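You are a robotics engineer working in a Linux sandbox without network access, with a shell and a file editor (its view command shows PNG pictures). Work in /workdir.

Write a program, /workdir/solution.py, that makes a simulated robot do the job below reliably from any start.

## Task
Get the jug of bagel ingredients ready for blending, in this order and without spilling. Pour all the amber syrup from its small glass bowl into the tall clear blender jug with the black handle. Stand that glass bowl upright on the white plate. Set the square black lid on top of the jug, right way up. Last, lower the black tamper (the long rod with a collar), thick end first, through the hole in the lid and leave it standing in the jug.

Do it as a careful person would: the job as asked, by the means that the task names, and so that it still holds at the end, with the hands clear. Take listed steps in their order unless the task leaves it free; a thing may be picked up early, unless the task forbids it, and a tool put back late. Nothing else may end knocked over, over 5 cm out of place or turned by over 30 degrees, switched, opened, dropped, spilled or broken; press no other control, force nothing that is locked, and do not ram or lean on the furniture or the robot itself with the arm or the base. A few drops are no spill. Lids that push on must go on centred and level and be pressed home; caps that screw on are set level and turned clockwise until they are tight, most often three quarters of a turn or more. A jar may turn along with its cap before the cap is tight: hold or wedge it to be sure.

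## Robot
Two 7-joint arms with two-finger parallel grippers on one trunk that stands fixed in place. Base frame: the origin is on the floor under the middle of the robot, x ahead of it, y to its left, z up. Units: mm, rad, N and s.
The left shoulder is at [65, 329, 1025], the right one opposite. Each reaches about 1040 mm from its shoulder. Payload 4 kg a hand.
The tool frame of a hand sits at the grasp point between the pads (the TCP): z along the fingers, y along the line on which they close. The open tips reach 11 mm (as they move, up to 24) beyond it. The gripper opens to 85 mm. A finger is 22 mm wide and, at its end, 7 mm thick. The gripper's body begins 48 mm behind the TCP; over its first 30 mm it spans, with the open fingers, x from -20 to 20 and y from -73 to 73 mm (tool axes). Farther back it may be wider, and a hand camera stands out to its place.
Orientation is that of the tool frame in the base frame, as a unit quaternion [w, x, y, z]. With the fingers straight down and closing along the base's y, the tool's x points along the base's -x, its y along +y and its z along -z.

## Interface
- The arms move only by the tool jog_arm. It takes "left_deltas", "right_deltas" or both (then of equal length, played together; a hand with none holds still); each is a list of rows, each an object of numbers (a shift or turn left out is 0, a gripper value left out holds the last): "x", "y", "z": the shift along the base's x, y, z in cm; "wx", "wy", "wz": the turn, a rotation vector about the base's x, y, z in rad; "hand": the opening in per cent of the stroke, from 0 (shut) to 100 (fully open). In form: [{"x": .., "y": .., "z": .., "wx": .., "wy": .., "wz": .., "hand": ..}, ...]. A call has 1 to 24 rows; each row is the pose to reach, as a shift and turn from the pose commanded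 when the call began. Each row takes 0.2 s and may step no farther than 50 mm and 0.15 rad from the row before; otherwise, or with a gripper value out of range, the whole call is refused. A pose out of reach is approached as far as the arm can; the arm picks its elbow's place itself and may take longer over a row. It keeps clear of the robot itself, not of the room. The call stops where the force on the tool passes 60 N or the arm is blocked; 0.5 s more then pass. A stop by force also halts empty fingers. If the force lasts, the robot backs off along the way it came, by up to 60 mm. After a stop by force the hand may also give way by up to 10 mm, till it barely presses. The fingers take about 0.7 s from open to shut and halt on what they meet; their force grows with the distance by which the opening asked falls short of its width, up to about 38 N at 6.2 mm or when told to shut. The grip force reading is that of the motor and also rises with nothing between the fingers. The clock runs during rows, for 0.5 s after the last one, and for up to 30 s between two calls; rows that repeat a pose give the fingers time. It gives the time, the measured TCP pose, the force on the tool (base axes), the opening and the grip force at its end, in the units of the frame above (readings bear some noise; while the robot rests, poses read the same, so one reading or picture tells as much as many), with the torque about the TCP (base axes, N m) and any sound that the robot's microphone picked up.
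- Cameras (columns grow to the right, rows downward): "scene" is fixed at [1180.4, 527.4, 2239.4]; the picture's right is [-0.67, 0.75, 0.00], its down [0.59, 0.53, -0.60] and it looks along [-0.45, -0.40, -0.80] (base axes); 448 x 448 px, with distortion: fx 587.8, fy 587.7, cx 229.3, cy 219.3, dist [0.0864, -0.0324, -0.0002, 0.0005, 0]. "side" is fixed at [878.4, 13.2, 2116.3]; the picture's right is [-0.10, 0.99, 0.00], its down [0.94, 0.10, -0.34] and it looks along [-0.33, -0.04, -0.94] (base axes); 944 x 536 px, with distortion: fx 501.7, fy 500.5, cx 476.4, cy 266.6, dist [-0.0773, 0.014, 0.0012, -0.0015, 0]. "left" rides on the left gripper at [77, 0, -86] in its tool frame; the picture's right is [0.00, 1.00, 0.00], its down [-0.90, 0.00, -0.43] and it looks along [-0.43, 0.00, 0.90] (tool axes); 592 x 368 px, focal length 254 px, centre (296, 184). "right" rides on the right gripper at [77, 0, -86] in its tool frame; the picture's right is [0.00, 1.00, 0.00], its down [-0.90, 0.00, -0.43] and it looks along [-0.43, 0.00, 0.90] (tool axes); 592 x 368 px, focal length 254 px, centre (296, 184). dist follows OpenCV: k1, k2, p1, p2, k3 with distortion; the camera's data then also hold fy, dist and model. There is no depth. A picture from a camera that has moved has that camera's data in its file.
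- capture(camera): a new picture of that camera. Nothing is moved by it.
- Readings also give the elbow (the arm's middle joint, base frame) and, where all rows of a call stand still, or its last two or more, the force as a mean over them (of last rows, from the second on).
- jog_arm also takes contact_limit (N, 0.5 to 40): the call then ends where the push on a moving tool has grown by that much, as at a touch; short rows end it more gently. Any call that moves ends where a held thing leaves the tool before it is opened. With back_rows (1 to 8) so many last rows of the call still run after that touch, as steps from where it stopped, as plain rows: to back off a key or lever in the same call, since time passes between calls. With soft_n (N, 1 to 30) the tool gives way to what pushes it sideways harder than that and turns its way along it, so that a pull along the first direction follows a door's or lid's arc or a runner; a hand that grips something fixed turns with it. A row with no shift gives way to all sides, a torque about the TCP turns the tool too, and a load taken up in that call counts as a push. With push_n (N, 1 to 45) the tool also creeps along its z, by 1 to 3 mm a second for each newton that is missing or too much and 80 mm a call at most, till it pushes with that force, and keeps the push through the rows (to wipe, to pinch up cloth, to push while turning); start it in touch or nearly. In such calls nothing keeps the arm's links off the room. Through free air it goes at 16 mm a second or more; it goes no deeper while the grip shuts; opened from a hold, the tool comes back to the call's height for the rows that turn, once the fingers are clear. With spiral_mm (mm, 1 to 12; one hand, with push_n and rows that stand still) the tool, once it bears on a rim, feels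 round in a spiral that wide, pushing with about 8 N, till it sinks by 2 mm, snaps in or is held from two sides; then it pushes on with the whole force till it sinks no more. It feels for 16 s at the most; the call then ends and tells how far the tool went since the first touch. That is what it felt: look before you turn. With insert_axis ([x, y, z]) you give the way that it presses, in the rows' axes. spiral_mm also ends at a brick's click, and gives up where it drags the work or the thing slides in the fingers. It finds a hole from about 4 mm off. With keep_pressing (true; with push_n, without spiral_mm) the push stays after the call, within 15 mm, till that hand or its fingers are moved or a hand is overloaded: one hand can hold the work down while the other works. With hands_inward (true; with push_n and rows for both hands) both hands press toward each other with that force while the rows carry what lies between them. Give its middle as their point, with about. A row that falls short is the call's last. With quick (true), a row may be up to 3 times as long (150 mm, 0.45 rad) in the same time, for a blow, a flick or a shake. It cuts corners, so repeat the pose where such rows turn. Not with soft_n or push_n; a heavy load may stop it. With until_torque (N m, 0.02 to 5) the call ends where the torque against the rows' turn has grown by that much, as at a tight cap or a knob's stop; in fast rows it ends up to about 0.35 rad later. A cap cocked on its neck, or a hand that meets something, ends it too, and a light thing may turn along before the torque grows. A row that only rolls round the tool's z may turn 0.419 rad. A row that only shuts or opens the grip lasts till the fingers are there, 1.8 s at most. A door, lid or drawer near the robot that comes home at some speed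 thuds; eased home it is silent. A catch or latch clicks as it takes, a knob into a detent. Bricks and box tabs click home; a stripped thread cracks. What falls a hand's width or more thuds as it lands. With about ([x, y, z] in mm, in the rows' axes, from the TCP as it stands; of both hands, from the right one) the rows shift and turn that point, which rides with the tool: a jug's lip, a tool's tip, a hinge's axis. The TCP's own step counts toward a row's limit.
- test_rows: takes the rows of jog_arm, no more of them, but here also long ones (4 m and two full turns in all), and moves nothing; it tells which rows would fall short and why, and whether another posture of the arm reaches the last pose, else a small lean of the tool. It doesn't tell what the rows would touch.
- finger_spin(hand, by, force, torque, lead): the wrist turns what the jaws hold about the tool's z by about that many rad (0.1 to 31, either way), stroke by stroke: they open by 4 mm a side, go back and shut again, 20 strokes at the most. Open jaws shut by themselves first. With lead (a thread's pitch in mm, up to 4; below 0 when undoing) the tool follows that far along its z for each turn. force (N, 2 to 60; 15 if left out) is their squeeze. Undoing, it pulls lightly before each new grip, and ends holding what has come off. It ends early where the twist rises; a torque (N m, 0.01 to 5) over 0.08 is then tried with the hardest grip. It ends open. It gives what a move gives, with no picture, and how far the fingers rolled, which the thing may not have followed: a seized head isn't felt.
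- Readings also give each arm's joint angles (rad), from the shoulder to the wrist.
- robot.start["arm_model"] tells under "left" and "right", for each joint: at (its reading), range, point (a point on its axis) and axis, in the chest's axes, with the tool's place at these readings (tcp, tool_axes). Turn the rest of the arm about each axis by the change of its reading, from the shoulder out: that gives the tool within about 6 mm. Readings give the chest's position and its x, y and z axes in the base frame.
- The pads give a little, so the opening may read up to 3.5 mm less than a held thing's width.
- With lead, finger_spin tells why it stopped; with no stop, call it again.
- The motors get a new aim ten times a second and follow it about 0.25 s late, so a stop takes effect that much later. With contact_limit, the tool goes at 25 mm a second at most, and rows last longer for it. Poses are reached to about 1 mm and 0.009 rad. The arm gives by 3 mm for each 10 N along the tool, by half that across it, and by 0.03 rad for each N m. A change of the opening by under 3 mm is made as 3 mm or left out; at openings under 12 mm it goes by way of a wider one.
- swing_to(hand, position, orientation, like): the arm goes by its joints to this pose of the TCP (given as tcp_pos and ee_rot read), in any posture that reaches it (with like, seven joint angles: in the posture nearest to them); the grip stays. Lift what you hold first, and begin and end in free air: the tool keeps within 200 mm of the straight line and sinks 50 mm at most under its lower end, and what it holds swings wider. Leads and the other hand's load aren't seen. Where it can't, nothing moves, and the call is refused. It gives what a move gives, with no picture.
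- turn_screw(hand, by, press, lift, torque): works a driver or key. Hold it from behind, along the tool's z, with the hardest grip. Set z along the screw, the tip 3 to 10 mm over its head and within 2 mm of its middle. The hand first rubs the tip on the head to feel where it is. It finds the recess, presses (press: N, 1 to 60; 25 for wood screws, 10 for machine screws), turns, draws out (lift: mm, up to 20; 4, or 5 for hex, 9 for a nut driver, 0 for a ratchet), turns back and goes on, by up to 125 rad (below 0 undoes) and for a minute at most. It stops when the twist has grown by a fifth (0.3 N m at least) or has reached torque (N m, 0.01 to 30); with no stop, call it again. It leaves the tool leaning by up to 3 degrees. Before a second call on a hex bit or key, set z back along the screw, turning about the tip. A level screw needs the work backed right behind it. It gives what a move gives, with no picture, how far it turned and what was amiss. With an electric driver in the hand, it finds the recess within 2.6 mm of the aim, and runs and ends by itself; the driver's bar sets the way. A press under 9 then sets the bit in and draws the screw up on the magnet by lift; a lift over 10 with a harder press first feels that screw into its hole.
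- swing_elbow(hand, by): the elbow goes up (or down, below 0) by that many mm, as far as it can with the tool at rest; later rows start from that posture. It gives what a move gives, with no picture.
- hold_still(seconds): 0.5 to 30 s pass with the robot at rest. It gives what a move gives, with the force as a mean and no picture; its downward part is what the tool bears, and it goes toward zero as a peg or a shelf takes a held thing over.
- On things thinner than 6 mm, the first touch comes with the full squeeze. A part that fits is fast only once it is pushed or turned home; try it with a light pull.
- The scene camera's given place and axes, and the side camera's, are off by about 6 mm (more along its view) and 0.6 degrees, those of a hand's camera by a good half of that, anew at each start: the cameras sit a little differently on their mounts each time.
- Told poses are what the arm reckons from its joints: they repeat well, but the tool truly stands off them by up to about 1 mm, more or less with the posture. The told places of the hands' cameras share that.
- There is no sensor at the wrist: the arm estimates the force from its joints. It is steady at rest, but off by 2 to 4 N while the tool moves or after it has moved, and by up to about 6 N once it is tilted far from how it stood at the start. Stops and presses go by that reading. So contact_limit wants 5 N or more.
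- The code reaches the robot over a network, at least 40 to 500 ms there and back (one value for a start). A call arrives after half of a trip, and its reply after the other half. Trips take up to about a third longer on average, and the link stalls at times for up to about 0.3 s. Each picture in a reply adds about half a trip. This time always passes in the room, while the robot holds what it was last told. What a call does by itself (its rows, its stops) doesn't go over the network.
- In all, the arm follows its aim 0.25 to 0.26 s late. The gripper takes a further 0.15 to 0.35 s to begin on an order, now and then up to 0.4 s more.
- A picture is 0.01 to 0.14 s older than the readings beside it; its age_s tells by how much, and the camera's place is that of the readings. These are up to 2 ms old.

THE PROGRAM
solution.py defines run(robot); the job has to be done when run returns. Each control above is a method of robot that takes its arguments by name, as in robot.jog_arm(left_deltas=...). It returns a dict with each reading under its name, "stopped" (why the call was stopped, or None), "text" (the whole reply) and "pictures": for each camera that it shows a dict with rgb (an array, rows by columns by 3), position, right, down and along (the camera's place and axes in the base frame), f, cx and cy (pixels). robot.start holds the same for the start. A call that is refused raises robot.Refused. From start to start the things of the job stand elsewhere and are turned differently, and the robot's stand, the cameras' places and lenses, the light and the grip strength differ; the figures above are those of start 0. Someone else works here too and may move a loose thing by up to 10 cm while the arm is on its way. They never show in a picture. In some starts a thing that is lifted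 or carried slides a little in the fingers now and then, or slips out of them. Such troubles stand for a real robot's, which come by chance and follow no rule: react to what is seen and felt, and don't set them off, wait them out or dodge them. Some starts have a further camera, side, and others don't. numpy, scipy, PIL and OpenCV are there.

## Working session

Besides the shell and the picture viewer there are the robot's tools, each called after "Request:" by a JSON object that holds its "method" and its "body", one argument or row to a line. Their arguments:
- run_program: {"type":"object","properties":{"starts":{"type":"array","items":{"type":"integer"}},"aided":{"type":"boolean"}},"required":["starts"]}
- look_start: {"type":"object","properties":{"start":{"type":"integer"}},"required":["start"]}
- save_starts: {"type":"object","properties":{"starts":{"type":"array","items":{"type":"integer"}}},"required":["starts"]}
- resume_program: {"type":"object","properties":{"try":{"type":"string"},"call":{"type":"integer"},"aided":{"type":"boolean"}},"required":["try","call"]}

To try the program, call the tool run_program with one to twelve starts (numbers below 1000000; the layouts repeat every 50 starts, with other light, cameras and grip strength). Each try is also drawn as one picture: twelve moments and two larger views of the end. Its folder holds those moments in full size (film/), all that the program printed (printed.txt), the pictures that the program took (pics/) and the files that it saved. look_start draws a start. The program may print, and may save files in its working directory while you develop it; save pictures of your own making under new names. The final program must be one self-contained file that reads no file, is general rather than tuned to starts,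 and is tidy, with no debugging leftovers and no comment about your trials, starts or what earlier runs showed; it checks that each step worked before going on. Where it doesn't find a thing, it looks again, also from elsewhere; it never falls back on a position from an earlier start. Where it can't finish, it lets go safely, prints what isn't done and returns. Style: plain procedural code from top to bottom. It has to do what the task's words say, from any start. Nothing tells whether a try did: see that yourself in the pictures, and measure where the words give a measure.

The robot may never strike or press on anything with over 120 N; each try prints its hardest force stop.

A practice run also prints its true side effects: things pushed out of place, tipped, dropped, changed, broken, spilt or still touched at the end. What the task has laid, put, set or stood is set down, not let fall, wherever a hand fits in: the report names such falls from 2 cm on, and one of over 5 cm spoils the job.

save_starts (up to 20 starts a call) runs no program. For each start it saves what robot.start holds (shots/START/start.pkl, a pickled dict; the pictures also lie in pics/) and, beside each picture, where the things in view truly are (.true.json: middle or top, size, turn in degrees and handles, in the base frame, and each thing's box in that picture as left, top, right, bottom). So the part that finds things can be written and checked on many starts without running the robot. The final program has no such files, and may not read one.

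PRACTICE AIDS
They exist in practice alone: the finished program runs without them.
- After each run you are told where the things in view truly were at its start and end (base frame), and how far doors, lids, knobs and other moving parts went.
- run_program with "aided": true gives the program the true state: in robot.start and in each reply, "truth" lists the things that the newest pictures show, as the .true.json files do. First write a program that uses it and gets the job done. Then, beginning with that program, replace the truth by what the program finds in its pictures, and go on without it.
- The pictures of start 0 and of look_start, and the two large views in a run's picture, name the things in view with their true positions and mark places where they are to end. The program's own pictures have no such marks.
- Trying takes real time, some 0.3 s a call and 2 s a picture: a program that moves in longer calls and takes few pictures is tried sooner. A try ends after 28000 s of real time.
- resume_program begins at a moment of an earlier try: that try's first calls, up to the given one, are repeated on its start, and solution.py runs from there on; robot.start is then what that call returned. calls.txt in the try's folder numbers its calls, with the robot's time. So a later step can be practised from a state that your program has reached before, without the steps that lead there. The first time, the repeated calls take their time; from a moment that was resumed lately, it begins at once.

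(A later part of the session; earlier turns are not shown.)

```bash
cd /workdir && sed -n 480,960p solution.py
```

```text
def hide_robot(view):
    """Marks the parts of a view that the robot covers."""
    for hand in SIDE:
        for body in gripper_bodies(finger_gap(hand)):
            cover(view, apply(tool_pose(hand), body), 3)
        if hand != view["camera"]:
            centres, radii = arm_balls(hand, joints(hand)[None])
            for centre, radius in list(zip(centres[0], radii))[:-5]:
                cover(view, ball(centre, radius), 2)


def hide_others(view, name, pose=None):
    """A copy of a view that leaves out where other things cover a thing or blend with it."""
    if name == "bowl" == HELD.get("name"):
        return view
    view = dict(view, free=view["free"].copy())
    eye = view["pose"][:2, 3]
    for other, place in WORLD.items():
        place = held_pose() if other == HELD.get("name") else place
        if other != name and SHAPES[other]["look"] == "dark":
            for body in SHAPES[other]["bodies"]:
                cover(view, apply(place, body), 2)
        if other == "jug" != name and (pose is None or pose[2, 3] < COUNTER + 150
                                       and np.linalg.norm(place[:2, 3] - eye) < np.linalg.norm(pose[:2, 3] - eye)):
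            cover(view, apply(place, JUG_GLASS), 1)
        if other == "bowl" != name and other == HELD.get("name"):
            cover(view, apply(place, BOWL_GLASS), 2)
    return view


def add_colours(view):
    """Adds maps of how dark, white, amber and greenish each pixel is, as compared with the worktop."""
    x, y = np.meshgrid(np.arange(540, 900, 20), np.arange(-500, 500, 20))
    pixels = project(view, np.stack([x, y, np.full_like(x, COUNTER)], axis=-1))
    smooth = cv2.medianBlur(view["rgb"], 3).astype(np.float32)
    blurred = cv2.blur(smooth, (7, 7))
    lit = view["free"] & (blurred.mean(axis=2) >= 0.6 * np.percentile(view["grey"], 75))
    colours = sample(blurred, pixels)[sample(lit, pixels) > 0]
    tint = np.maximum(np.median(colours if len(colours) > 30 else blurred[lit > 0], axis=0), 60)
    red, green, blue = np.moveaxis(smooth / tint, 2, 0)
    grey, hue = (red + green + blue) / 3, (green - blue) / np.maximum(red - blue, 0.05)
    view["shade"] = tint.mean()
    view["dark"] = np.clip((0.72 - grey) / 0.2, 0, 1)
    view["white"] = np.clip((np.minimum(red, blue) - 1.1) / 0.15, 0, 1)
    view["amber"] = np.clip((red - blue - 0.25) / 0.3, 0, 1) * np.clip(2 - np.abs(hue - 0.61) / 0.08, 0, 1)
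    burnt_out = np.clip((smooth[..., 0] - 246) / 6, 0, 1)
    view["tinge"] = (green - red) / np.maximum(grey, 0.5) - 0.06 * burnt_out
    view["greenish"] = np.clip(cv2.blur(view["tinge"], (5, 5)) / 0.04 - 0.4, 0, 1)


def remounted(view, error):
    return dict(view, pose=view["pose"] @ shift(error[:3]) @ turn(error[3:]))


def make_view(camera, picture):
    """A picture without distortion, with its camera's pose, its colour maps and its free parts."""
    rgb = np.ascontiguousarray(picture["rgb"])
    K = np.array([[picture["f"], 0, picture["cx"]], [0, picture.get("fy", picture["f"]), picture["cy"]], [0, 0, 1]])
    if "dist" in picture:
        rgb = cv2.undistort(rgb, K, np.array(picture["dist"], float))
    pose = shift(picture["position"])
    pose[:3, :3] = Rotation.from_matrix(np.array([picture[k] for k in ("right", "down", "along")]).T).as_matrix()
    view = {"camera": camera, "rgb": rgb, "K": K, "pose": pose, "free": rgb.any(axis=2).astype(np.uint8),
            "grey": cv2.GaussianBlur(rgb.astype(np.float32).mean(axis=2), (0, 0), 0.6)}
    view = remounted(view, STATE["mount"].get(camera, np.zeros(6)))
    hide_robot(view)
    add_colours(view)
    return view


def look(camera):
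    """A new view of a camera. A picture so bright that white things burn out is taken again."""
    views = []
    while len(views) < 3 and all(view["shade"] > 190 for view in views):
        views.append(make_view(camera, order("capture", camera=camera)["pictures"][camera]))
    return min(views, key=lambda view: view["shade"])


# ---------------------------------------------------------------- hand camera calibration

def worktop_matches(first, second):
    """Pixel pairs of two views that show the same spots of the speckled worktop."""
    cell, half, reach = 1.5, 12, 14
    x, y = np.meshgrid(np.arange(380, 1000, cell), np.arange(-800, 800, cell), indexing="ij")
    grid = np.stack([x, y, np.full_like(x, COUNTER)], axis=-1)
    tops, seen = [], np.ones(x.shape, np.uint8)
    for view in (first, second):
        pixels = project(view, grid)
        tops.append(sample(view["grey"], pixels))
        seen &= sample(view["free"], pixels) & (np.linalg.norm(grid - view["pose"][:3, 3], axis=-1) < 600)
    seen = cv2.erode(seen, np.ones((37, 37), np.uint8), borderValue=0)
    pairs, wide = [], half + reach
    for i, j in wide + 14 * np.argwhere(seen[wide:-wide:14, wide:-wide:14]):
        patch = tops[0][i - half:i + half + 1, j - half:j + half + 1]
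        score = cv2.matchTemplate(tops[1][i - wide:i + wide + 1, j - wide:j + wide + 1], patch, cv2.TM_CCOEFF_NORMED)
        r, c = np.unravel_index(score.argmax(), score.shape)
        if score[r, c] < 0.6 or min(r, c) == 0 or max(r, c) == 2 * reach:
            continue
        down, across = score[r - 1:r + 2, c], score[r, c - 1:c + 2]
        sharp = np.array([2 * s[1] - s[0] - s[2] for s in (down, across)])
        if sharp.min() > 0.04:
            moved = np.array([r, c]) - reach + np.array([s[2] - s[0] for s in (down, across)]) / (2 * sharp)
            pairs.append(np.r_[project(first, grid[i, j]), project(second, grid[i, j] + cell * np.r_[moved, 0])])
    return np.array(pairs).reshape(-1, 4)


def fit_mount(views):
    """The error of a hand camera's mount that makes its views of the worktop agree."""
    def corrected(mount):
        return [remounted(view, mount) for view in views]

    def misfit(mount):
        now = corrected(mount)
        gaps = np.concatenate([onto_level(now[i], pairs[:, :2], COUNTER) - onto_level(now[j], pairs[:, 2:], COUNTER)
                               for i, j, pairs in matches])
        return np.r_[gaps[:, :2].ravel(), mount[:3] / 8, mount[3:] / 0.004]

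    mount = np.zeros(6)
    for _ in range(2):
        now = corrected(mount)
        matches = [(i, j, worktop_matches(now[i], now[j])) for i in range(len(now)) for j in range(i)]
        result = least_squares(misfit, mount, loss="cauchy", f_scale=0.6, x_scale=[1] * 3 + [0.003] * 3)
        mount = result.x
    return mount, np.count_nonzero(np.abs(result.fun) < 0.8) // 2


# ---------------------------------------------------------------- fitting outlines

def outline(view, pose, shape, screens):
    """Points of a shape that lie on its outline, unless behind a screen, and their outward normals in the view."""
    hulls, points, normals, owner = [], [], [], []
    for k, body in enumerate(shape["bodies"] + screens):
        pixels = project(view, apply(pose, body))
        corners = cv2.convexHull(pixels.astype(np.float32), returnPoints=False)[:, 0]
        if len(corners) < 3:
            continue
        corners = np.r_[corners, corners[0]]
        edges = np.diff(pixels[corners], axis=0)
        outward = unit(np.c_[edges[:, 1], -edges[:, 0]])
        hulls.append((k, outward, (outward * pixels[corners[:-1]]).sum(axis=1)))
        if k < len(shape["bodies"]):
            gone = np.r_[0, np.cumsum(np.linalg.norm(edges, axis=1))]
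            spots = np.arange(1, gone[-1], max(2.5, gone[-1] / 160))
            points.append(np.stack([np.interp(spots, gone, body[corners, i]) for i in range(3)], axis=1))
            normals.append(outward[np.searchsorted(gone, spots) - 1])
            owner.append(np.full(len(spots), k))
    if not points:
        return np.zeros((0, 3)), np.zeros((0, 2))
    points, normals, owner = (np.concatenate(a) for a in (points, normals, owner))
    pixels, eye = project(view, apply(pose, points)), apply(inverse(pose), view["pose"][:3, 3])
    keep = points[:, 2] > shape.get("sunk", -1)
    if "glare" in shape and unit(eye - shape["glare"] * Z)[2] < 0.55:
        keep &= points[:, 2] < shape["glare"]
    for k, outward, offsets in hulls:
        out_beside, out_within = (((pixels + s * normals) @ outward.T - offsets).max(axis=1) > 0 for s in (1.5, -5))
        if k < len(shape["bodies"]):
            keep &= out_beside | (owner == k)
        else:
            keep &= out_beside & out_within | (points[:, :2] @ unit(eye[:2]) > 76)
    return points[keep], normals[keep]


def rim_line(view, pose, shape):
    """Points of a shape's round rim and their outward normals in the view."""
    pixels = project(view, apply(pose, shape["rim"]))
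    along = unit(np.roll(pixels, -1, axis=0) - np.roll(pixels, 1, axis=0) + 1e-9)
    normals = np.c_[along[:, 1], -along[:, 0]]
    normals *= np.sign((normals * (pixels - pixels.mean(axis=0))).sum())
    return shape["rim"], normals


def edge_offsets(view, pixels, normals, reach, kind, scale):
    """How far along its normal each pixel is from the edge sought; NaN where there is none."""
    pad = 12
    steps = np.arange(-reach - pad, reach + pad + 1)
    spots = pixels[:, None] + steps[:, None] * normals[:, None]
    along = (normals @ [[0, 1], [-1, 0]])[:, None]
    image, norm = (view["tinge"], 1) if kind == "greenish" else (view["grey"], view["shade"])
    shades = np.mean([sample(image, spots + s * along) for s in (-1.5, 0, 1.5)], axis=0) / norm

    def over(first, last, how=np.mean):
        return how([shades[:, pad + k:pad + k + 2 * reach + 1] for k in range(first, last + 1)], axis=0)

    if kind == "dark":
        inner, outer = over(-4, -1), over(1, 3)
        broad = np.minimum(outer - inner, 0.45) - 1.5 * np.maximum(np.maximum(inner, over(-7, -4)) - 0.55, 0)
        sharp, least = over(1, 1) - over(-1, -1), 0.12
    elif kind == "white":
        broad = over(-4, -1) - over(1, 3) - 2 * np.abs(over(-7, -5) - over(-4, -2))
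        sharp, least = over(-1, -1) - over(1, 1), 0.06
    elif kind == "greenish":
        broad = over(-5, -1) - over(1, 5)
        sharp, least = broad, 0.012
    else:
        core, near, far = np.clip(np.rint(scale * np.array([1.1, 2.1, 3.2])), [0, 2, 3], pad).astype(int)
        flanks = np.maximum(over(-far, -near, np.min), over(near, far, np.min))
        broad = (over(-core, core) + over(-core, core, np.min)) / 2 - flanks
        sharp, least = over(-core, core) - over(-far, -near) / 2 - over(near, far) / 2, 0.015
    rows = np.arange(len(pixels))
    best = (broad - least / 3 * np.abs(steps[pad:-pad]) / reach).argmax(axis=1)
    close = np.clip(best[:, None] + np.arange(-2, 3), 0, 2 * reach)
    weights = np.maximum(sharp[rows[:, None], close], 0) ** 3 + 1e-12
    return np.where(broad[rows, best] > least, (weights * close).sum(axis=1) / weights.sum(axis=1) - reach, np.nan)


def measure(view, pose, shape, reach):
    """Outline points of a shape, their normals, the offsets to the edges seen (else NaN) and their noise in pixels."""
    if "rim" in shape:
        points, normals = rim_line(view, pose, shape)
    else:
        points, normals = outline(view, pose, shape, shape.get("glass", []))
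    ahead = (apply(pose, points) - view["pose"][:3, 3]) @ view["pose"][:3, 2]
    pixels = project(view, apply(pose, points))
    keep = (ahead > 20) & (sample(view["free"], pixels + 1.5 * normals) > 0) if len(points) else ahead > 20
    if not keep.any():
        return points[keep], normals[keep], np.zeros(0), np.zeros(0)
    scales = view["K"][0, 0] / ahead[keep]
    scale = np.median(scales)
    steps = int(np.clip(round(reach * scale), 3, 50))
    offsets = edge_offsets(view, pixels[keep], normals[keep], steps, "rim" if "rim" in shape else shape["look"], scale)
    return points[keep], normals[keep], offsets, np.hypot(0.55, shape.get("vague", 0.4) * scales)


def fit_pose(views, start, shape, frame, spread, reach):
    """Moves a shape onto its edges in the views, by about spread (mm and rad) along and about the axes of a frame.

    Gives the pose and the share of the visible outline that then lies on an edge."""
    spread, change, within = np.array(spread, float), np.zeros(6), inverse(frame) @ start

    def posed(change):
        return frame @ shift(change[:3] * spread[:3]) @ turn(change[3:] * spread[3:]) @ within

    for span in np.maximum(reach * np.array([1, 1, 0.7, 0.5, 0.3, 0.2]), 2.5):
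        slopes, misses, worths, pose = [], [], [], posed(change)
        for view in views:
            points, normals, offsets, noise = measure(view, pose, shape, span)
            seen = np.isfinite(offsets)
            pixels = project(view, apply(pose, points[seen]))
            moved = [project(view, apply(posed(change + d), points[seen])) - pixels for d in 1e-3 * np.eye(6)]
            slopes.append(((np.array(moved) * normals[seen]).sum(axis=-1) / noise[seen]).T / 1e-3)
            misses.append((offsets / noise)[seen])
            worths.append(np.full(seen.sum(), 30 / max(seen.sum(), 60)))
        slopes, misses, worths = (np.concatenate(a) for a in (slopes, misses, worths))
        if len(misses) < 12:
            return start, 0.0
        step = np.zeros(6)
        for _ in range(8):
            left = misses - slopes @ step
            weighted = slopes.T * worths / (max(1.5 * np.median(np.abs(left)), 1) ** 2 + left ** 2)
            step = np.linalg.solve(weighted @ slopes + np.eye(6), weighted @ misses - change)
        change = change + step
    pose = posed(change)
    hits = np.concatenate([np.abs(offsets) < 2.5 * noise
                           for _, _, offsets, noise in (measure(view, pose, shape, 2.5) for view in views)])
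    return pose, hits.sum() / max(len(hits), 40)


# ---------------------------------------------------------------- searching the worktop

def search(views, shape, low, high, count=4):
    """The likeliest poses, with their scores, of a shape that rests between two corners (x, y)."""
    cell, step = 150, 10
    offsets = block(*[np.arange(step / 2 - cell / 2, cell / 2, step)] * 2, [0])
    cells = block(*[np.arange(a + cell / 2, b + cell / 2, cell) for a, b in zip(low, high)], [COUNTER])
    size = np.abs(np.concatenate([apply(shape["rest"], body) for body in shape["bodies"]])).max(axis=0)
    found = []
    for centre in cells:
        space = centre + block(*[np.linspace(-1, 1, 15) * (cell / 2 + 30)] * 2, [min(size[2], 25)])
        seeing = [view for view in views if sample(view["free"], project(view, space)).any()]
        if not any(np.sum(sample(view[shape["look"]], project(view, space)) > 0.5) > 2 for view in seeing):
            continue
        for yaw in shape["yaws"]:
            pose = shift(centre) @ turn(yaw * Z) @ shape["rest"]
            total, weight = np.zeros((2, len(offsets)))
            for view in seeing:
                points, normals = outline(view, pose, shape, shape.get("filling", []))
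                depth = (centre - view["pose"][:3, 3]) @ view["pose"][:3, 2]
                if len(points) < 5 or depth < 60:
                    continue
                pick = np.linspace(0, len(points) - 1, 48).astype(int)
                pixels = project(view, apply(pose, points[pick]) + offsets[:, None])
                across = normals[pick] * max(2, 8 * view["K"][0, 0] / depth)
                free = sample(view["free"], pixels)
                inner, outer = (sample(view[shape["look"]], pixels + s * across) for s in (-1, 1))
                total += (free * inner * (1 - 0.8 * outer)).mean(axis=1)
                weight += free.mean(axis=1)
            score = total / (weight + 0.3)
            found.append((score.max(), shift(offsets[score.argmax()]) @ pose))
    best = []
    for score, pose in sorted(found, key=lambda entry: -entry[0]):
        if len(best) < count and all(np.abs(apply(pose, size) - apply(other, size)).max() > 45 for _, other in best):
            best.append((score, pose))
    return best


# ---------------------------------------------------------------- keeping track of the things

SURE, GOOD, LIKELY = 0.85, 0.65, 0.5  # shares of a thing's outline that lie on edges
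RESTING = [15, 15, 1e-6, 1e-6, 1e-6, 0.2]  # how a fit may move a thing that stands on something,
GRIPPED = [5, 1, 5, 0.025, 0.15, 0.025]  # one that can slide between the pads
SETTLED = [4, 4, 4, 0.05, 0.05, 0.05]  # and one that was let go
EASY_POSTURE = [-0.3, -0.27, 0.05, 1.6, -0.55, 1.35, 0.9]


def on_jug(name):
    return name in WORLD and WORLD[name][2, 3] > COUNTER + 70


def on_plate(pose):
    return np.linalg.norm(pose[:2, 3] - WORLD["plate"][:2, 3]) < 50


def footing(name, pose):
    """The point under the middle of a thing that rests in a pose."""
    return (pose @ inverse(SHAPES[name]["rest"]))[:3, 3]


def grounded(name):
    """The pose in which a thing last rested on the worktop or, for one on the jug, a pose at the jug's foot."""
    return shift([*WORLD[name][:2, 3], COUNTER]) @ SHAPES[name]["rest"] if on_jug(name) else WORLD[name]


def around(name, pose):
    """Corners of the part of the worktop to which a thing may have been moved from a pose."""
    return footing(name, pose)[:2] - 150, footing(name, pose)[:2] + 150


def shape_of(name, pose=None):
    """A thing's shape as it shows now: the lid gives in the grip and sinks into the jug, and the empty bowl
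    shows by its bright rim or, against the white plate, by its tint."""
    shape = SHAPES[name]
    if name == "lid" == HELD.get("name"):
        squeeze = np.diag([1, min(finger_gap(HELD["hand"]) / shape["width"], 1), 1, 1])
        return dict(shape, bodies=[apply(inverse(HELD["grip"]) @ squeeze @ HELD["grip"], b) for b in shape["bodies"]])
    if name == "lid" and on_jug(name):
        return dict(shape, sunk=24)
    if name == "bowl" and STATE["poured"]:
        against_plate = pose is not None and on_plate(pose) and not HELD
        return dict(EMPTY_BOWL, vague=0.8) if against_plate else dict(EMPTY_BOWL, rim=shape["rim"])
    return shape


def best_fit(name, views, guesses, frame, spread):
    """Fits a thing from the first guess and, unless that fits well, from the others. Gives its pose and share."""
    views, shape = [hide_others(view, name, guesses[0]) for view in views], shape_of(name, guesses[0])
    pose, share = fit_pose(views, guesses[0], shape, frame, spread, 4)
    for guess in guesses:
        if share < SURE:
            other, other_share = fit_pose(views, guess, shape, frame, spread, 12)
            pose, share = (other, other_share) if other_share > share + 0.08 else (pose, share)
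    return pose, share


def fit_resting(name, views, guess):
    if name == "bowl" and STATE["poured"]:
        guess = shift([*guess[:2, 3], COUNTER + PLATE_FLOOR * on_plate(guess)])
    return best_fit(name, views, [guess], shift(footing(name, guess)), RESTING)


def is_other_bowl(pose):
    """Tells whether what looks like the emptied bowl is another glass bowl, which stood there from the first."""
    if on_plate(pose) or np.linalg.norm(pose[:2, 3] - STATE["first_poses"]["bowl"][:2, 3]) < 60:
        return False
    return pose[0, 3] > WORKTOP[1, 0] or fit_resting("bowl", STATE["first_views"], pose)[1] >= 0.8 * LIKELY


def recognise(name, views, corners):
    """Searches a part of the worktop for a thing. Gives the best fitting pose and its share."""
    fits = [(None, 0.0)]
    for score, guess in search([hide_others(view, name) for view in views], shape_of(name), *corners):
        if score > 0.1 and fits[-1][1] < GOOD:
            pose, share = fit_resting(name, views, guess)
            if not (name == "bowl" and STATE["poured"] and is_other_bowl(pose)):
                fits.append((pose, share))
    return max(fits, key=lambda fit: fit[1])


def note(name, pose):
    """Records where a thing stands. What is on the jug goes along with it."""
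    for rider in [rider for rider in WORLD if name == "jug" and on_jug(rider)]:
        WORLD[rider] = pose @ inverse(WORLD["jug"]) @ WORLD[rider]
    WORLD[name] = pose


def viewpoints(point, distance, yaws, pitches):
    """Goals from which the hand camera sees a point a little beyond the fingers."""
    goals = []
    for yaw in yaws:
        for pitch in pitches:
            T = aimed(point, yaw, pitch)
            sight = T[:3, :3] @ [-np.sin(0.3), 0, np.cos(0.3)]
            goals.append([shift(-distance * sight - T[:3, :3] @ CAMERA_AT) @ T])
    return goals


def draw_back(hand):
    """Takes an empty hand high up and out to the side, far from all things."""
    side = SIDE[hand]
    travel(hand, [[aimed([x, y * side, 1380], yaw * side, pitch)] for x, y in ((340, 520), (440, 620))
                  for yaw in (-0.3, 0.5) for pitch in (0.5, 0.9, 1.3)], opening=85)


def overlook(hand):
    """Takes an empty hand to where it sees its half of the worktop, if it can in a posture far from joint ends."""
    side = SIDE[hand]
    goals = [[aimed([420 - 40 * k, (310 + 40 * k) * side, 1280], -0.5 * side, 0.75)] for k in range(3)]
    _, cost, q = plan(hand, tool_pose(hand), joints(hand), goals[:1], obstacles())
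    if cost[0] >= UNUSABLE or np.abs(q[0] - EASY_POSTURE).max() > 0.9:
        with suppress(NoWay):
            draw_back(hand)
            order("swing_to", hand=hand, position=STATE["reply"][hand + "_tcp_pos"],
                  orientation=STATE["reply"][hand + "_ee_rot"], like=EASY_POSTURE)
    travel(hand, goals, opening=85, surcharge=lambda index, q: 3 * index)


def watch(hand, height, pitch):
    """Takes an empty hand to where it sees the jug from its side, with a given height in mid view."""
    yaws = -SIDE[hand] * np.array([0.5, 0.8, 1.1, 1.4])
    goals = viewpoints(apply(WORLD["jug"], height * Z), 380, yaws, [pitch, pitch + 0.15])
    if finger_gap(hand) < 80 or min(apart(tool_pose(hand), goal[0]) for goal in goals) > 25:
        travel(hand, goals, opening=85, surcharge=lambda index, q: 1.5 * (3 - index // 2) + index % 2)


def look_closer(name, camera, hands):
    """Takes a hand's camera to the spots where a fixed camera suggests a thing. Gives its pose and share."""
    for _, guess in search([hide_others(look(camera), name)], shape_of(name), *WORKTOP, count=3):
        spot = footing(name, guess)
        hand = max(hands, key=lambda hand: SIDE[hand] * spot[1])
        try:
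            travel(hand, viewpoints(spot, 480, bearing(spot - shoulder(hand)) + np.array([-0.5, 0, 0.5]), [0.75, 1]))
        except NoWay:
            continue
        pose, share = recognise(name, [look(hand)], around(name, guess))
        if share >= LIKELY:
            return pose, share
    return None, 0.0


def find(name, views=None):
    """Searches for a thing from above, first near its last place, then wherever the fixed cameras suggest."""
    empty = [hand for hand in SIDE if hand != HELD.get("hand")]
    if views is None:
        for hand in empty:
            overlook(hand)
        views = [look(hand) for hand in SIDE]
    pose, share = None, 0.0
    if name in WORLD:
        WORLD[name] = grounded(name)
        pose, share = recognise(name, views, around(name, WORLD[name]))
    if share < LIKELY:
        pose, share = recognise(name, views, WORKTOP)
    for camera in STATE["robot"].start["pictures"]:
        if share < LIKELY and camera not in SIDE:
            pose, share = look_closer(name, camera, empty)
    if share < LIKELY:
        raise Stuck("the %s is nowhere to be seen" % name)
    note(name, pose)


def stayed(name, views, tolerance):
    """Looks for a thing on the worktop till it is found. Tells whether it is still where it was taken to be,
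    and the working hand has not had to leave in search of it."""
    before = WORLD[name]
    pose, share = fit_resting(name, views, before)
    if share < GOOD:
        other, other_share = recognise(name, views, around(name, before))
        pose, share = (other, other_share) if other_share > share + 0.15 else (pose, share)
    if share < LIKELY:
        find(name)
        return bool(HELD) and apart(before, WORLD[name]) <= tolerance
    note(name, pose)
    return apart(before, pose) <= tolerance


def see_grip(views):
    """Measures how the held thing sits in the fingers. Tells whether the views show it."""
    tool = tool_pose(HELD["hand"])
    slides = [turn(angle * Y) for angle in (0, 0.2, -0.2, 0.4, -0.4)] + [shift(14 * v) for v in (X, -X, Z)]
    pose, share = best_fit(HELD["name"], views, [tool @ slide @ HELD["grip"] for slide in slides], tool, GRIPPED)
    if share >= LIKELY:
        HELD["grip"] = inverse(tool) @ pose
```

```bash
cd /workdir && sed -n 960,1390p solution.py
```

```text
        HELD["grip"] = inverse(tool) @ pose
    return share >= LIKELY


def see_settled(name):
    """Looks with both hand cameras at a thing that was let go on the jug. Tells whether it is there."""
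    guesses = [raised(WORLD[name], height) for height in (0, 12, -12)]
    frame = WORLD[name] @ shift(SHAPES[name]["balls"][:, :3].mean(axis=0))
    views = [look(hand) for hand in SIDE]
    pose, share = best_fit(name, views, guesses, frame, SETTLED)
    if share >= LIKELY:
        WORLD[name] = pose
    return share >= LIKELY


def survey():
    """Calibrates each hand camera on the worktop and finds all the things."""
    last = []
    for hand, side in SIDE.items():
        STATE["mount"].pop(hand, None)
        views = [look(hand)]
        stations = [[[aimed([440, 345 * side, 1160], 0, 0.3) @ turn(roll * Z)] for roll in (-1.5, 1.5)],
                    [[aimed([430, 345 * side, 1130], 0, 0.65)]]]
        for goals in stations:
            travel(hand, goals, opening=85)
            views.append(look(hand))
        overlook(hand)
        views.append(look(hand))
        mount, matches = fit_mount(views)
        if matches < 60:
            raise Stuck("the %s camera cannot be calibrated on the worktop" % hand)
        STATE["mount"][hand] = mount
        last.append(remounted(views[-1], mount))
    for name in SHAPES:
        find(name, last)
    STATE.update(first_views=last, first_poses=dict(WORLD))


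# ---------------------------------------------------------------- picking up and setting down

def hand_for(name):
    if HELD.get("name") == name:
        return HELD["hand"]
    return "left" if footing(name, WORLD[name])[1] > 0 else "right"


def lift_clear(hand):
    """Lifts the held thing, and takes it away from the jug where that stands close by."""
    balls = load_balls(HELD["name"], held_pose())
    gaps = [room_left(part[None, :3], part[3], posts_of("jug")) for part in balls]
    away = unit((balls[np.argmin(gaps), :3] - WORLD["jug"][:3, 3]) * [1, 1, 0] + 1e-6)
    aside = shift(away * (0 if on_jug(HELD["name"]) else np.clip(35 - min(gaps), 0, 70)))
    start = tool_pose(hand)
    follow(hand, [raised(start, 12), aside @ raised(start, 25), aside @ raised(start, 60)], 0.3)


def pick_up(hand, name, grasps, opening, next_poses=None):
    """Takes a thing by one of the grasps: pairs of a turn that leaves it alike and a tool pose in its frame.

    Of next_poses, to which it may be carried afterwards, one must then be in reach, at best also after a slide."""
    def carrying_cost(index, q):
        spin, grasp = grasps[index]
        start = raised(WORLD[name] @ spin @ grasp, 60)
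        q, _ = solve(hand, q[None], start[None], 6)
        goals = [[pose @ grasp, pose @ grasp @ turn(-slide * Y)] for pose in next_poses for slide in (0, 0.1)]
        _, cost, _ = plan(hand, start, q[0], goals, obstacles([name]), load_balls(name, inverse(grasp)))
        return min(cost[::2].min() + 20, cost[1::2].min())

    for _ in range(6):
        goals = [[backed(WORLD[name] @ spin @ grasp, back) for back in (110, 75, 40, 15)] for spin, grasp in grasps]
        skip = [name, "jug"] if on_jug(name) else [name]
        spin, grasp = grasps[travel(hand, goals, skip, opening=opening, surcharge=next_poses and carrying_cost)]
        if not on_jug(name):
            if not stayed(name, [look(hand)], 20):
                continue
            follow(hand, [backed(WORLD[name] @ spin @ grasp, 55)], 0.5)
            if not stayed(name, [look(hand)], 6):
                follow(hand, [backed(tool_pose(hand), 50)], 0.5)
                continue
        target = WORLD[name] @ spin @ grasp
        follow(hand, [backed(target, 40)], 0.4)
        for _ in range(2):
            if apart(tool_pose(hand), target) > 3:
                follow(hand, [target], 0.1, contact_limit=7)
        if apart(tool_pose(hand), target) < 6 and is_gripped(name, set_fingers(hand, 0)):
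            HELD.update(hand=hand, name=name, grip=inverse(tool_pose(hand)) @ WORLD[name] @ spin)
            lift_clear(hand)
            see_grip([look(hand)])
            return
        set_fingers(hand, opening)
        follow(hand, [backed(target, 100)], 0.4)
    raise Stuck("the %s cannot be gripped" % name)


def line_up(hand, places, place_stayed, far, near):
    """Brings the held thing over one of the places, first far and then near above it, measuring both afresh
    until they are in line. Gives that place, or None where it has to be tried again."""
    if not place_stayed([look(OTHER[hand])], 40):
        return None
    k = travel(hand, [[tool_for(raised(place, far))] for place in places()], pace=0.6)
    for _ in range(5):
        views = [look(camera) for camera in SIDE]
        if not see_grip(views) or not place_stayed(views, 20):
            break
        place = places()[k]
        level = held_pose()[2, 3] - place[2, 3]
        if level < near + 8 and apart(held_pose(), raised(place, level)) < 3.5:
            return place
        follow(hand, [tool_for(raised(place, max(level, near + 8))), tool_for(raised(place, near))], 0.25)
    follow(hand, [raised(tool_pose(hand), 25)], 0.3)
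    return None


def lower(hand, place, slack):
    """Lowers the held thing onto a place till it goes no deeper. Tells whether it is then within slack of it."""
    above = held_pose()[2, 3] - place[2, 3]
    follow(hand, [tool_for(raised(place, above))], 0.2)
    for _ in range(4):
        follow(hand, [raised(tool_pose(hand), -above - 8)], 0.11 if above > 50 else 0.05, contact_limit=6)
        before, above = above, held_pose()[2, 3] - place[2, 3]
        if above < 2 or before - above < 2:
            break
    return abs(above) < slack


def release(hand, opening, back=90):
    """Opens the fingers and draws them away from the thing."""
    WORLD[HELD["name"]] = held_pose()
    HELD.clear()
    set_fingers(hand, opening)
    follow(hand, [backed(tool_pose(hand), back)], 0.4)


# ---------------------------------------------------------------- the bowl

BOWL_OPENING = 32
# Tilts of the bowl in degrees, each with the place of its lip: beside and above the middle of the jug's mouth.
POUR = [(8, 36, 72), (22, 18, 66), (40, -2, 56), (60, -8, 44), (80, -8, 36), (100, -8, 34), (118, -8, 38)]
# Ways to pour: the hand's heading off the line from its shoulder, and how much it spares the arm's reach.
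POUR_WAYS = [(yaw, sparing) for sparing in (0, 1) for yaw in np.arange(-0.75, 0.8, 0.15)]


def hold_bowl():
    """Pinches the bowl's wall, with the pads leaning as it does. Gives the hand."""
    hand = hand_for("bowl")
    if not HELD:
        wall = shift([0, -39.5 * SIDE[hand], 47])
        grasp = wall @ turn(0.11 * SIDE[hand] * X) @ aimed([-5, 0, 5], 0, 0.75)
        WORLD["bowl"] = shift(WORLD["bowl"][:3, 3])
        pick_up(hand, "bowl", [(turn(yaw * SIDE[hand] * Z), grasp) for yaw in np.arange(-1.8, 1.0, 0.3)], BOWL_OPENING)
    return hand


def pouring_path(hand, yaw, sparing):
    """Tool poses that tip the held bowl about its lip, over the middle of the jug or a little nearer."""
    side, towards = SIDE[hand], bearing(WORLD["jug"][:3, 3] - shoulder(hand))
    mouth = shift(apply(WORLD["jug"], JUG_HEIGHT * Z) - 15 * sparing * heading(towards)) @ turn((towards + yaw) * Z)
    return [tool_for(mouth @ shift([0, side * beside, above]) @ turn(-0.15 * sparing * Y)
                     @ turn(-side * np.radians(tilt) * X) @ shift([0, -side * BOWL_RADIUS, -BOWL_HEIGHT]))
            for tilt, beside, above in POUR]


def syrup_left(view):
    """The share of the held bowl's bottom that looks amber."""
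    pixels = project(view, apply(held_pose(), np.concatenate([ring(radius, 6) for radius in (4, 9, 14, 19)])))
    return sample(view["amber"], pixels)[sample(view["free"], pixels) > 0].sum() / len(pixels)


def over_plate(hand):
    """Brings the held bowl level over the plate. Gives its pose to be, in the plate's frame, and a view."""
    for _ in range(4):
        towards = bearing(WORLD["plate"][:3, 3] - shoulder(hand))
        spots = [0 * X] + [-26 * heading(towards + angle) for angle in (0, 1.6, -1.6)]
        stands = [shift(spot + PLATE_FLOOR * Z) @ turn(yaw * Z) for spot in spots
                  for yaw in towards + np.arange(-0.9, 1.3, 0.3)]
        WORLD["plate"] = shift(WORLD["plate"][:3, 3])
        goals = [[tool_for(raised(WORLD["plate"] @ stand, height)) for height in (100, 60, 25)] for stand in stands]
        stand = stands[travel(hand, goals, ["plate"], 0.6, surcharge=lambda index, q: 8 * stands[index][:2, 3].any())]
        view = look(hand)
        see_grip([view])
        if stayed("plate", [view], 30):
            return stand, view
    raise Stuck("the plate does not stay in place")


def over_jug(hand, shunned):
    """Brings the held bowl over the jug, slightly tipped. Gives the index of the way to pour and its path."""
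    for _ in range(8):
        watch(OTHER[hand], 210, 1.3)
        if not stayed("jug", [look(OTHER[hand])], 40):
            continue
        k = travel(hand, [pouring_path(hand, *way) for way in POUR_WAYS], pace=0.5,
                   surcharge=lambda index, q: shunned[index])
        grip = HELD["grip"]
        see_grip([look(hand)])
        if apart(grip, HELD["grip"]) > 6 or not stayed("jug", [look(OTHER[hand])], 25):
            continue
        path = pouring_path(hand, *POUR_WAYS[k])
        follow(hand, path[:2], 0.3)
        if stayed("jug", [look(OTHER[hand])], 12):
            return k, path
        follow(hand, path[:1], 0.3)
    raise Stuck("the bowl cannot be brought over the jug")


def pour_syrup():
    watch(OTHER[hand_for("bowl")], 210, 1.3)
    hand = hold_bowl()
    shunned = np.abs(POUR_WAYS) @ [6, 4]
    for _ in range(4):
        k, path = over_jug(hand, shunned)
        tipped = follow(hand, path[2:], 0.3)
        STATE["poured"] = True
        order("hold_still", seconds=25)
        feel_grip()
        reached = np.argmin([apart(tool_pose(hand), T) for T in path])
        follow(hand, path[reached::-1], 0.5)
        if tipped and syrup_left(over_plate(hand)[1]) < 0.15:
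            return
        shunned[k] += 20
    raise Stuck("the bowl could not be emptied into the jug")


def set_bowl_down(hand):
    """Lowers the held bowl onto the plate and looks where it then stands, or keeps it if it doesn't get there."""
    stand, _ = over_plate(hand)
    follow(hand, [tool_for(raised(WORLD["plate"] @ stand, 35))], 0.4)
    view = look(hand)
    see_grip([view])
    if stayed("plate", [view], 15):
        stand = shift(WORLD["plate"][:3, 3]) @ stand
        follow(hand, [tool_for(raised(stand, 14))], 0.2)
        if lower(hand, stand, 8):
            release(hand, BOWL_OPENING)
            stayed("bowl", [look(hand)], 0)
            return
    follow(hand, [raised(tool_pose(hand), 60)], 0.4)


def stand_bowl():
    for tries in range(6):
        if not HELD and on_plate(WORLD["bowl"]):
            return
        if tries < 5:
            set_bowl_down(hold_bowl())
    raise Stuck("the bowl does not come to rest on the plate")


# ---------------------------------------------------------------- the lid

LID_OPENING = 60


def lid_seats():
    return [WORLD["jug"] @ shift((JUG_HEIGHT - LID_SINKS) * Z) @ CORNERWISE @ turn(k * np.pi / 2 * Z) for k in range(4)]


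def lid_is_seated():
    """Tells whether the lid sits in the jug's rim. Where it is not on the jug, it is searched for."""
    if not see_settled("lid"):
        find("lid")
        return False
    offset = min((inverse(seat) @ WORLD["lid"] for seat in lid_seats()), key=lambda T: apart(T, np.eye(4)))
    return np.linalg.norm(offset[:2, 3]) < 9 and offset[2, 3] < 4 and tilt_of(offset) < 0.11


def seat_lid(hand):
    """Lowers the held lid into the jug's rim. Where it catches, it is tried again a little aside."""
    asides = [0 * X] + [3 * heading(angle) for angle in np.radians([60, 240, 15, 195, 105, 285, 150, 330])]
    for _ in range(12):
        watch(OTHER[hand], 250, 1.3)
        seat = line_up(hand, lid_seats, lambda views, tolerance: stayed("jug", views, tolerance), 42, 22)
        if seat is not None:
            if lower(hand, seat @ shift(asides[0]), 6):
                return
            asides.append(asides.pop(0))
            follow(hand, [raised(tool_pose(hand), 25)], 0.3)
    raise Stuck("the lid does not go into the rim")


def hold_lid(hand):
    """Pinches the lid between its hole and its side. Where the hand cannot get square to it, it comes a little
    askew, and the lid turns as the fingers shut."""
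    def grasps(*skews):
        return [(turn((half + skew) * Z), aimed([4.5 - 10 * pitch, beside, LID_HEIGHT - 20 + 22 * pitch], 0, pitch))
                for half in (0, np.pi) for skew in skews for beside in (43, -43) for pitch in (0.45, 0.6, 0.75)]

    over_seats = [raised(seat, 42) for seat in lid_seats()]
    try:
        pick_up(hand, "lid", grasps(0), LID_OPENING, over_seats)
    except NoWay:
        pick_up(hand, "lid", grasps(-0.22, 0.22), LID_OPENING + 6, over_seats)


def fit_lid():
    hand = hand_for("lid")
    for tries in range(4):
        if on_jug("lid") and lid_is_seated():
            return
        if tries < 3:
            hand = hand if on_jug("lid") else hand_for("lid")
            watch(OTHER[hand], 250, 1.3)
            hold_lid(hand)
            seat_lid(hand)
            release(hand, LID_OPENING)
    raise Stuck("the lid does not sit in the rim")


# ---------------------------------------------------------------- the tamper

TAMPER_OPENING = 62


def lid_hole():
    """The middle of the lid's hole, level with its top."""
    return apply(WORLD["lid"], 40 * Z) + (LID_HEIGHT - 40) * Z


def lid_stayed(views, tolerance):
    """Tells whether the lid on the jug is where it was. Where too little of it shows, the jug tells."""
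    before = WORLD["lid"]
    pose, share = fit_resting("lid", views, before)
    if share < LIKELY:
        return stayed("jug", views, tolerance)
    note("jug", pose @ inverse(before) @ WORLD["jug"])
    return apart(before, pose) <= tolerance


def tamper_is_in():
    """Tells whether the tamper stands in the lid's hole. Where it is not on the jug, it is searched for."""
    if not see_settled("tamper"):
        find("tamper")
        return False
    offset = apply(WORLD["tamper"], COLLAR_AT * Z) - lid_hole()
    return np.linalg.norm(offset) < 14 and tilt_of(WORLD["tamper"]) < 0.2


def hold_tamper(hand):
    """Takes the tamper by its handle and turns it upright, thick end down, away from the jug."""
    grasp = aimed(224 * Z, 0, np.pi / 2 - 0.25)
    spins = [turn(angle * Z) for angle in np.arange(0, 2 * np.pi, 0.2)]
    pick_up(hand, "tamper", [(spin, grasp) for spin in spins if (WORLD["tamper"] @ spin @ grasp)[2, 2] < -0.72],
            TAMPER_OPENING)
    follow(hand, [raised(tool_pose(hand), 40)], 0.4)
    spots = block((480, 560, 640), SIDE[hand] * np.array([300, 400]), (COUNTER + 130, COUNTER + 250))
    travel(hand, [[tool_for(shift(spot) @ turn(yaw * Z))] for spot in spots for yaw in (-0.5, 0, 0.5)], pace=0.5)
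    see_grip([look(hand)])


def feed_tamper(hand):
    """Lowers the held tamper through the lid's hole till its collar rests on the lid."""
    def stands():
        yaws = bearing(lid_hole() - shoulder(hand)) + np.arange(-0.6, 0.7, 0.3)
        return [shift(lid_hole()) @ turn(yaw * Z) for yaw in yaws]

    for _ in range(6):
        watch(OTHER[hand], 340, 1.5)
        stand = line_up(hand, stands, lid_stayed, 40, 12)
        if stand is not None:
            if lower(hand, raised(stand, -COLLAR_AT), 10):
                return
            follow(hand, [raised(tool_pose(hand), stand[2, 3] + 40 - held_pose()[2, 3])], 0.3)
    raise Stuck("the tamper does not go through the lid")


def insert_tamper():
    for tries in range(3):
        if on_jug("tamper") and tamper_is_in():
            return
        if tries < 2 and not on_jug("tamper"):
            hand = hand_for("tamper")
            watch(OTHER[hand], 340, 1.5)
            hold_tamper(hand)
            feed_tamper(hand)
            release(hand, TAMPER_OPENING + 8, 100)
    raise Stuck("the tamper does not stand in the jug")


# ---------------------------------------------------------------- the job

def recover():
    """Finds out where a thing has gone that slipped out of the fingers."""
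    hand, name, pose = HELD["hand"], HELD["name"], held_pose()
    HELD.clear()
    set_fingers(hand, 60)
    follow(hand, [backed(tool_pose(hand), 60)], 0.4)
    if name != "bowl" and np.linalg.norm(pose[:2, 3] - WORLD["jug"][:2, 3]) < 40:
        fallen = pose[2, 3] - (lid_seats()[0][2, 3] if name == "lid" else lid_hole()[2] - COLLAR_AT)
        WORLD[name] = raised(pose, -fallen)
    else:
        middle = apply(pose, SHAPES[name]["balls"][:, :3].mean(axis=0))
        WORLD[name] = shift([*(middle - footing(name, WORLD[name]))[:2], 0]) @ WORLD[name]
        find(name)


def let_go():
    """Sets the held thing back where it was picked up or, where that is hemmed in, on a free spot close by."""
    hand, name = HELD["hand"], HELD["name"]
    asides = [0 * X] + [reach * heading(angle) for reach in (35, 100, 200) for angle in np.linspace(-1.57, 1.57, 5)]
    for aside in asides:
        places = [shift(aside) @ grounded(name) @ turn(angle * Z) for angle in np.arange(0, 6, np.pi / 8)]
        with suppress(NoWay):
            k = travel(hand, [[tool_for(raised(place, height)) for height in (50, 18)] for place in places], pace=0.5)
            see_grip([look(hand)])
            if lower(hand, places[k], 6.5):
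                release(hand, SHAPES[name]["width"] + 24)
                return
            follow(hand, [raised(tool_pose(hand), 40)], 0.3)
    raise Stuck("there is no free spot for the %s" % name)


def free_hand():
    """Sets a held thing down, or looks for it if it has slipped out. Tells whether the job can go on."""
    try:
        with suppress(Slipped):
            if HELD:
                feel_grip()
                let_go()
        if HELD:
            recover()
    except (Stuck, STATE["robot"].Refused) as trouble:
        print("Giving up: %s." % trouble)
        return False
    return True


def clear_hands():
    for hand in SIDE:
        draw_back(hand)
```

```bash
cd /workdir && cp solution.py old/final_v3.py && python - <<'E'
import ast,re,collections
src=open('solution.py').read()
t=ast.parse(src)
names=collections.Counter(re.findall(r'[A-Za-z_]\w*',src))
for n in t.body:
    ids=[]
    if isinstance(n,(ast.FunctionDef,ast.ClassDef)): ids=[n.name]
    elif isinstance(n,ast.Assign):
        for g in n.targets: ids+=[x.id for x in ast.walk(g) if isinstance(x,ast.Name)]
    for i in ids:
        if names[i]<2: print('unused',i)
# unused locals/args
for f in ast.walk(t):
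    if isinstance(f,ast.FunctionDef):
        st={x.id for x in ast.walk(f) if isinstance(x,ast.Name) and isinstance(x.ctx,ast.Store)}|{a.arg for a in f.args.args}
        ld={x.id for x in ast.walk(f) if isinstance(x,ast.Name) and isinstance(x.ctx,ast.Load)}
        u=st-ld-{'_'}
        if u: print(f.name,u)
print(max(map(len,src.splitlines())))
E
grep -nE "open\(|debug|snapshot|report|Flaky|truth|pickle|imwrite" solution.py; md5sum solution.py
```

```text
unused run
120
3bbdc41f3c6b538894b8138d5e966c54  solution.py
```

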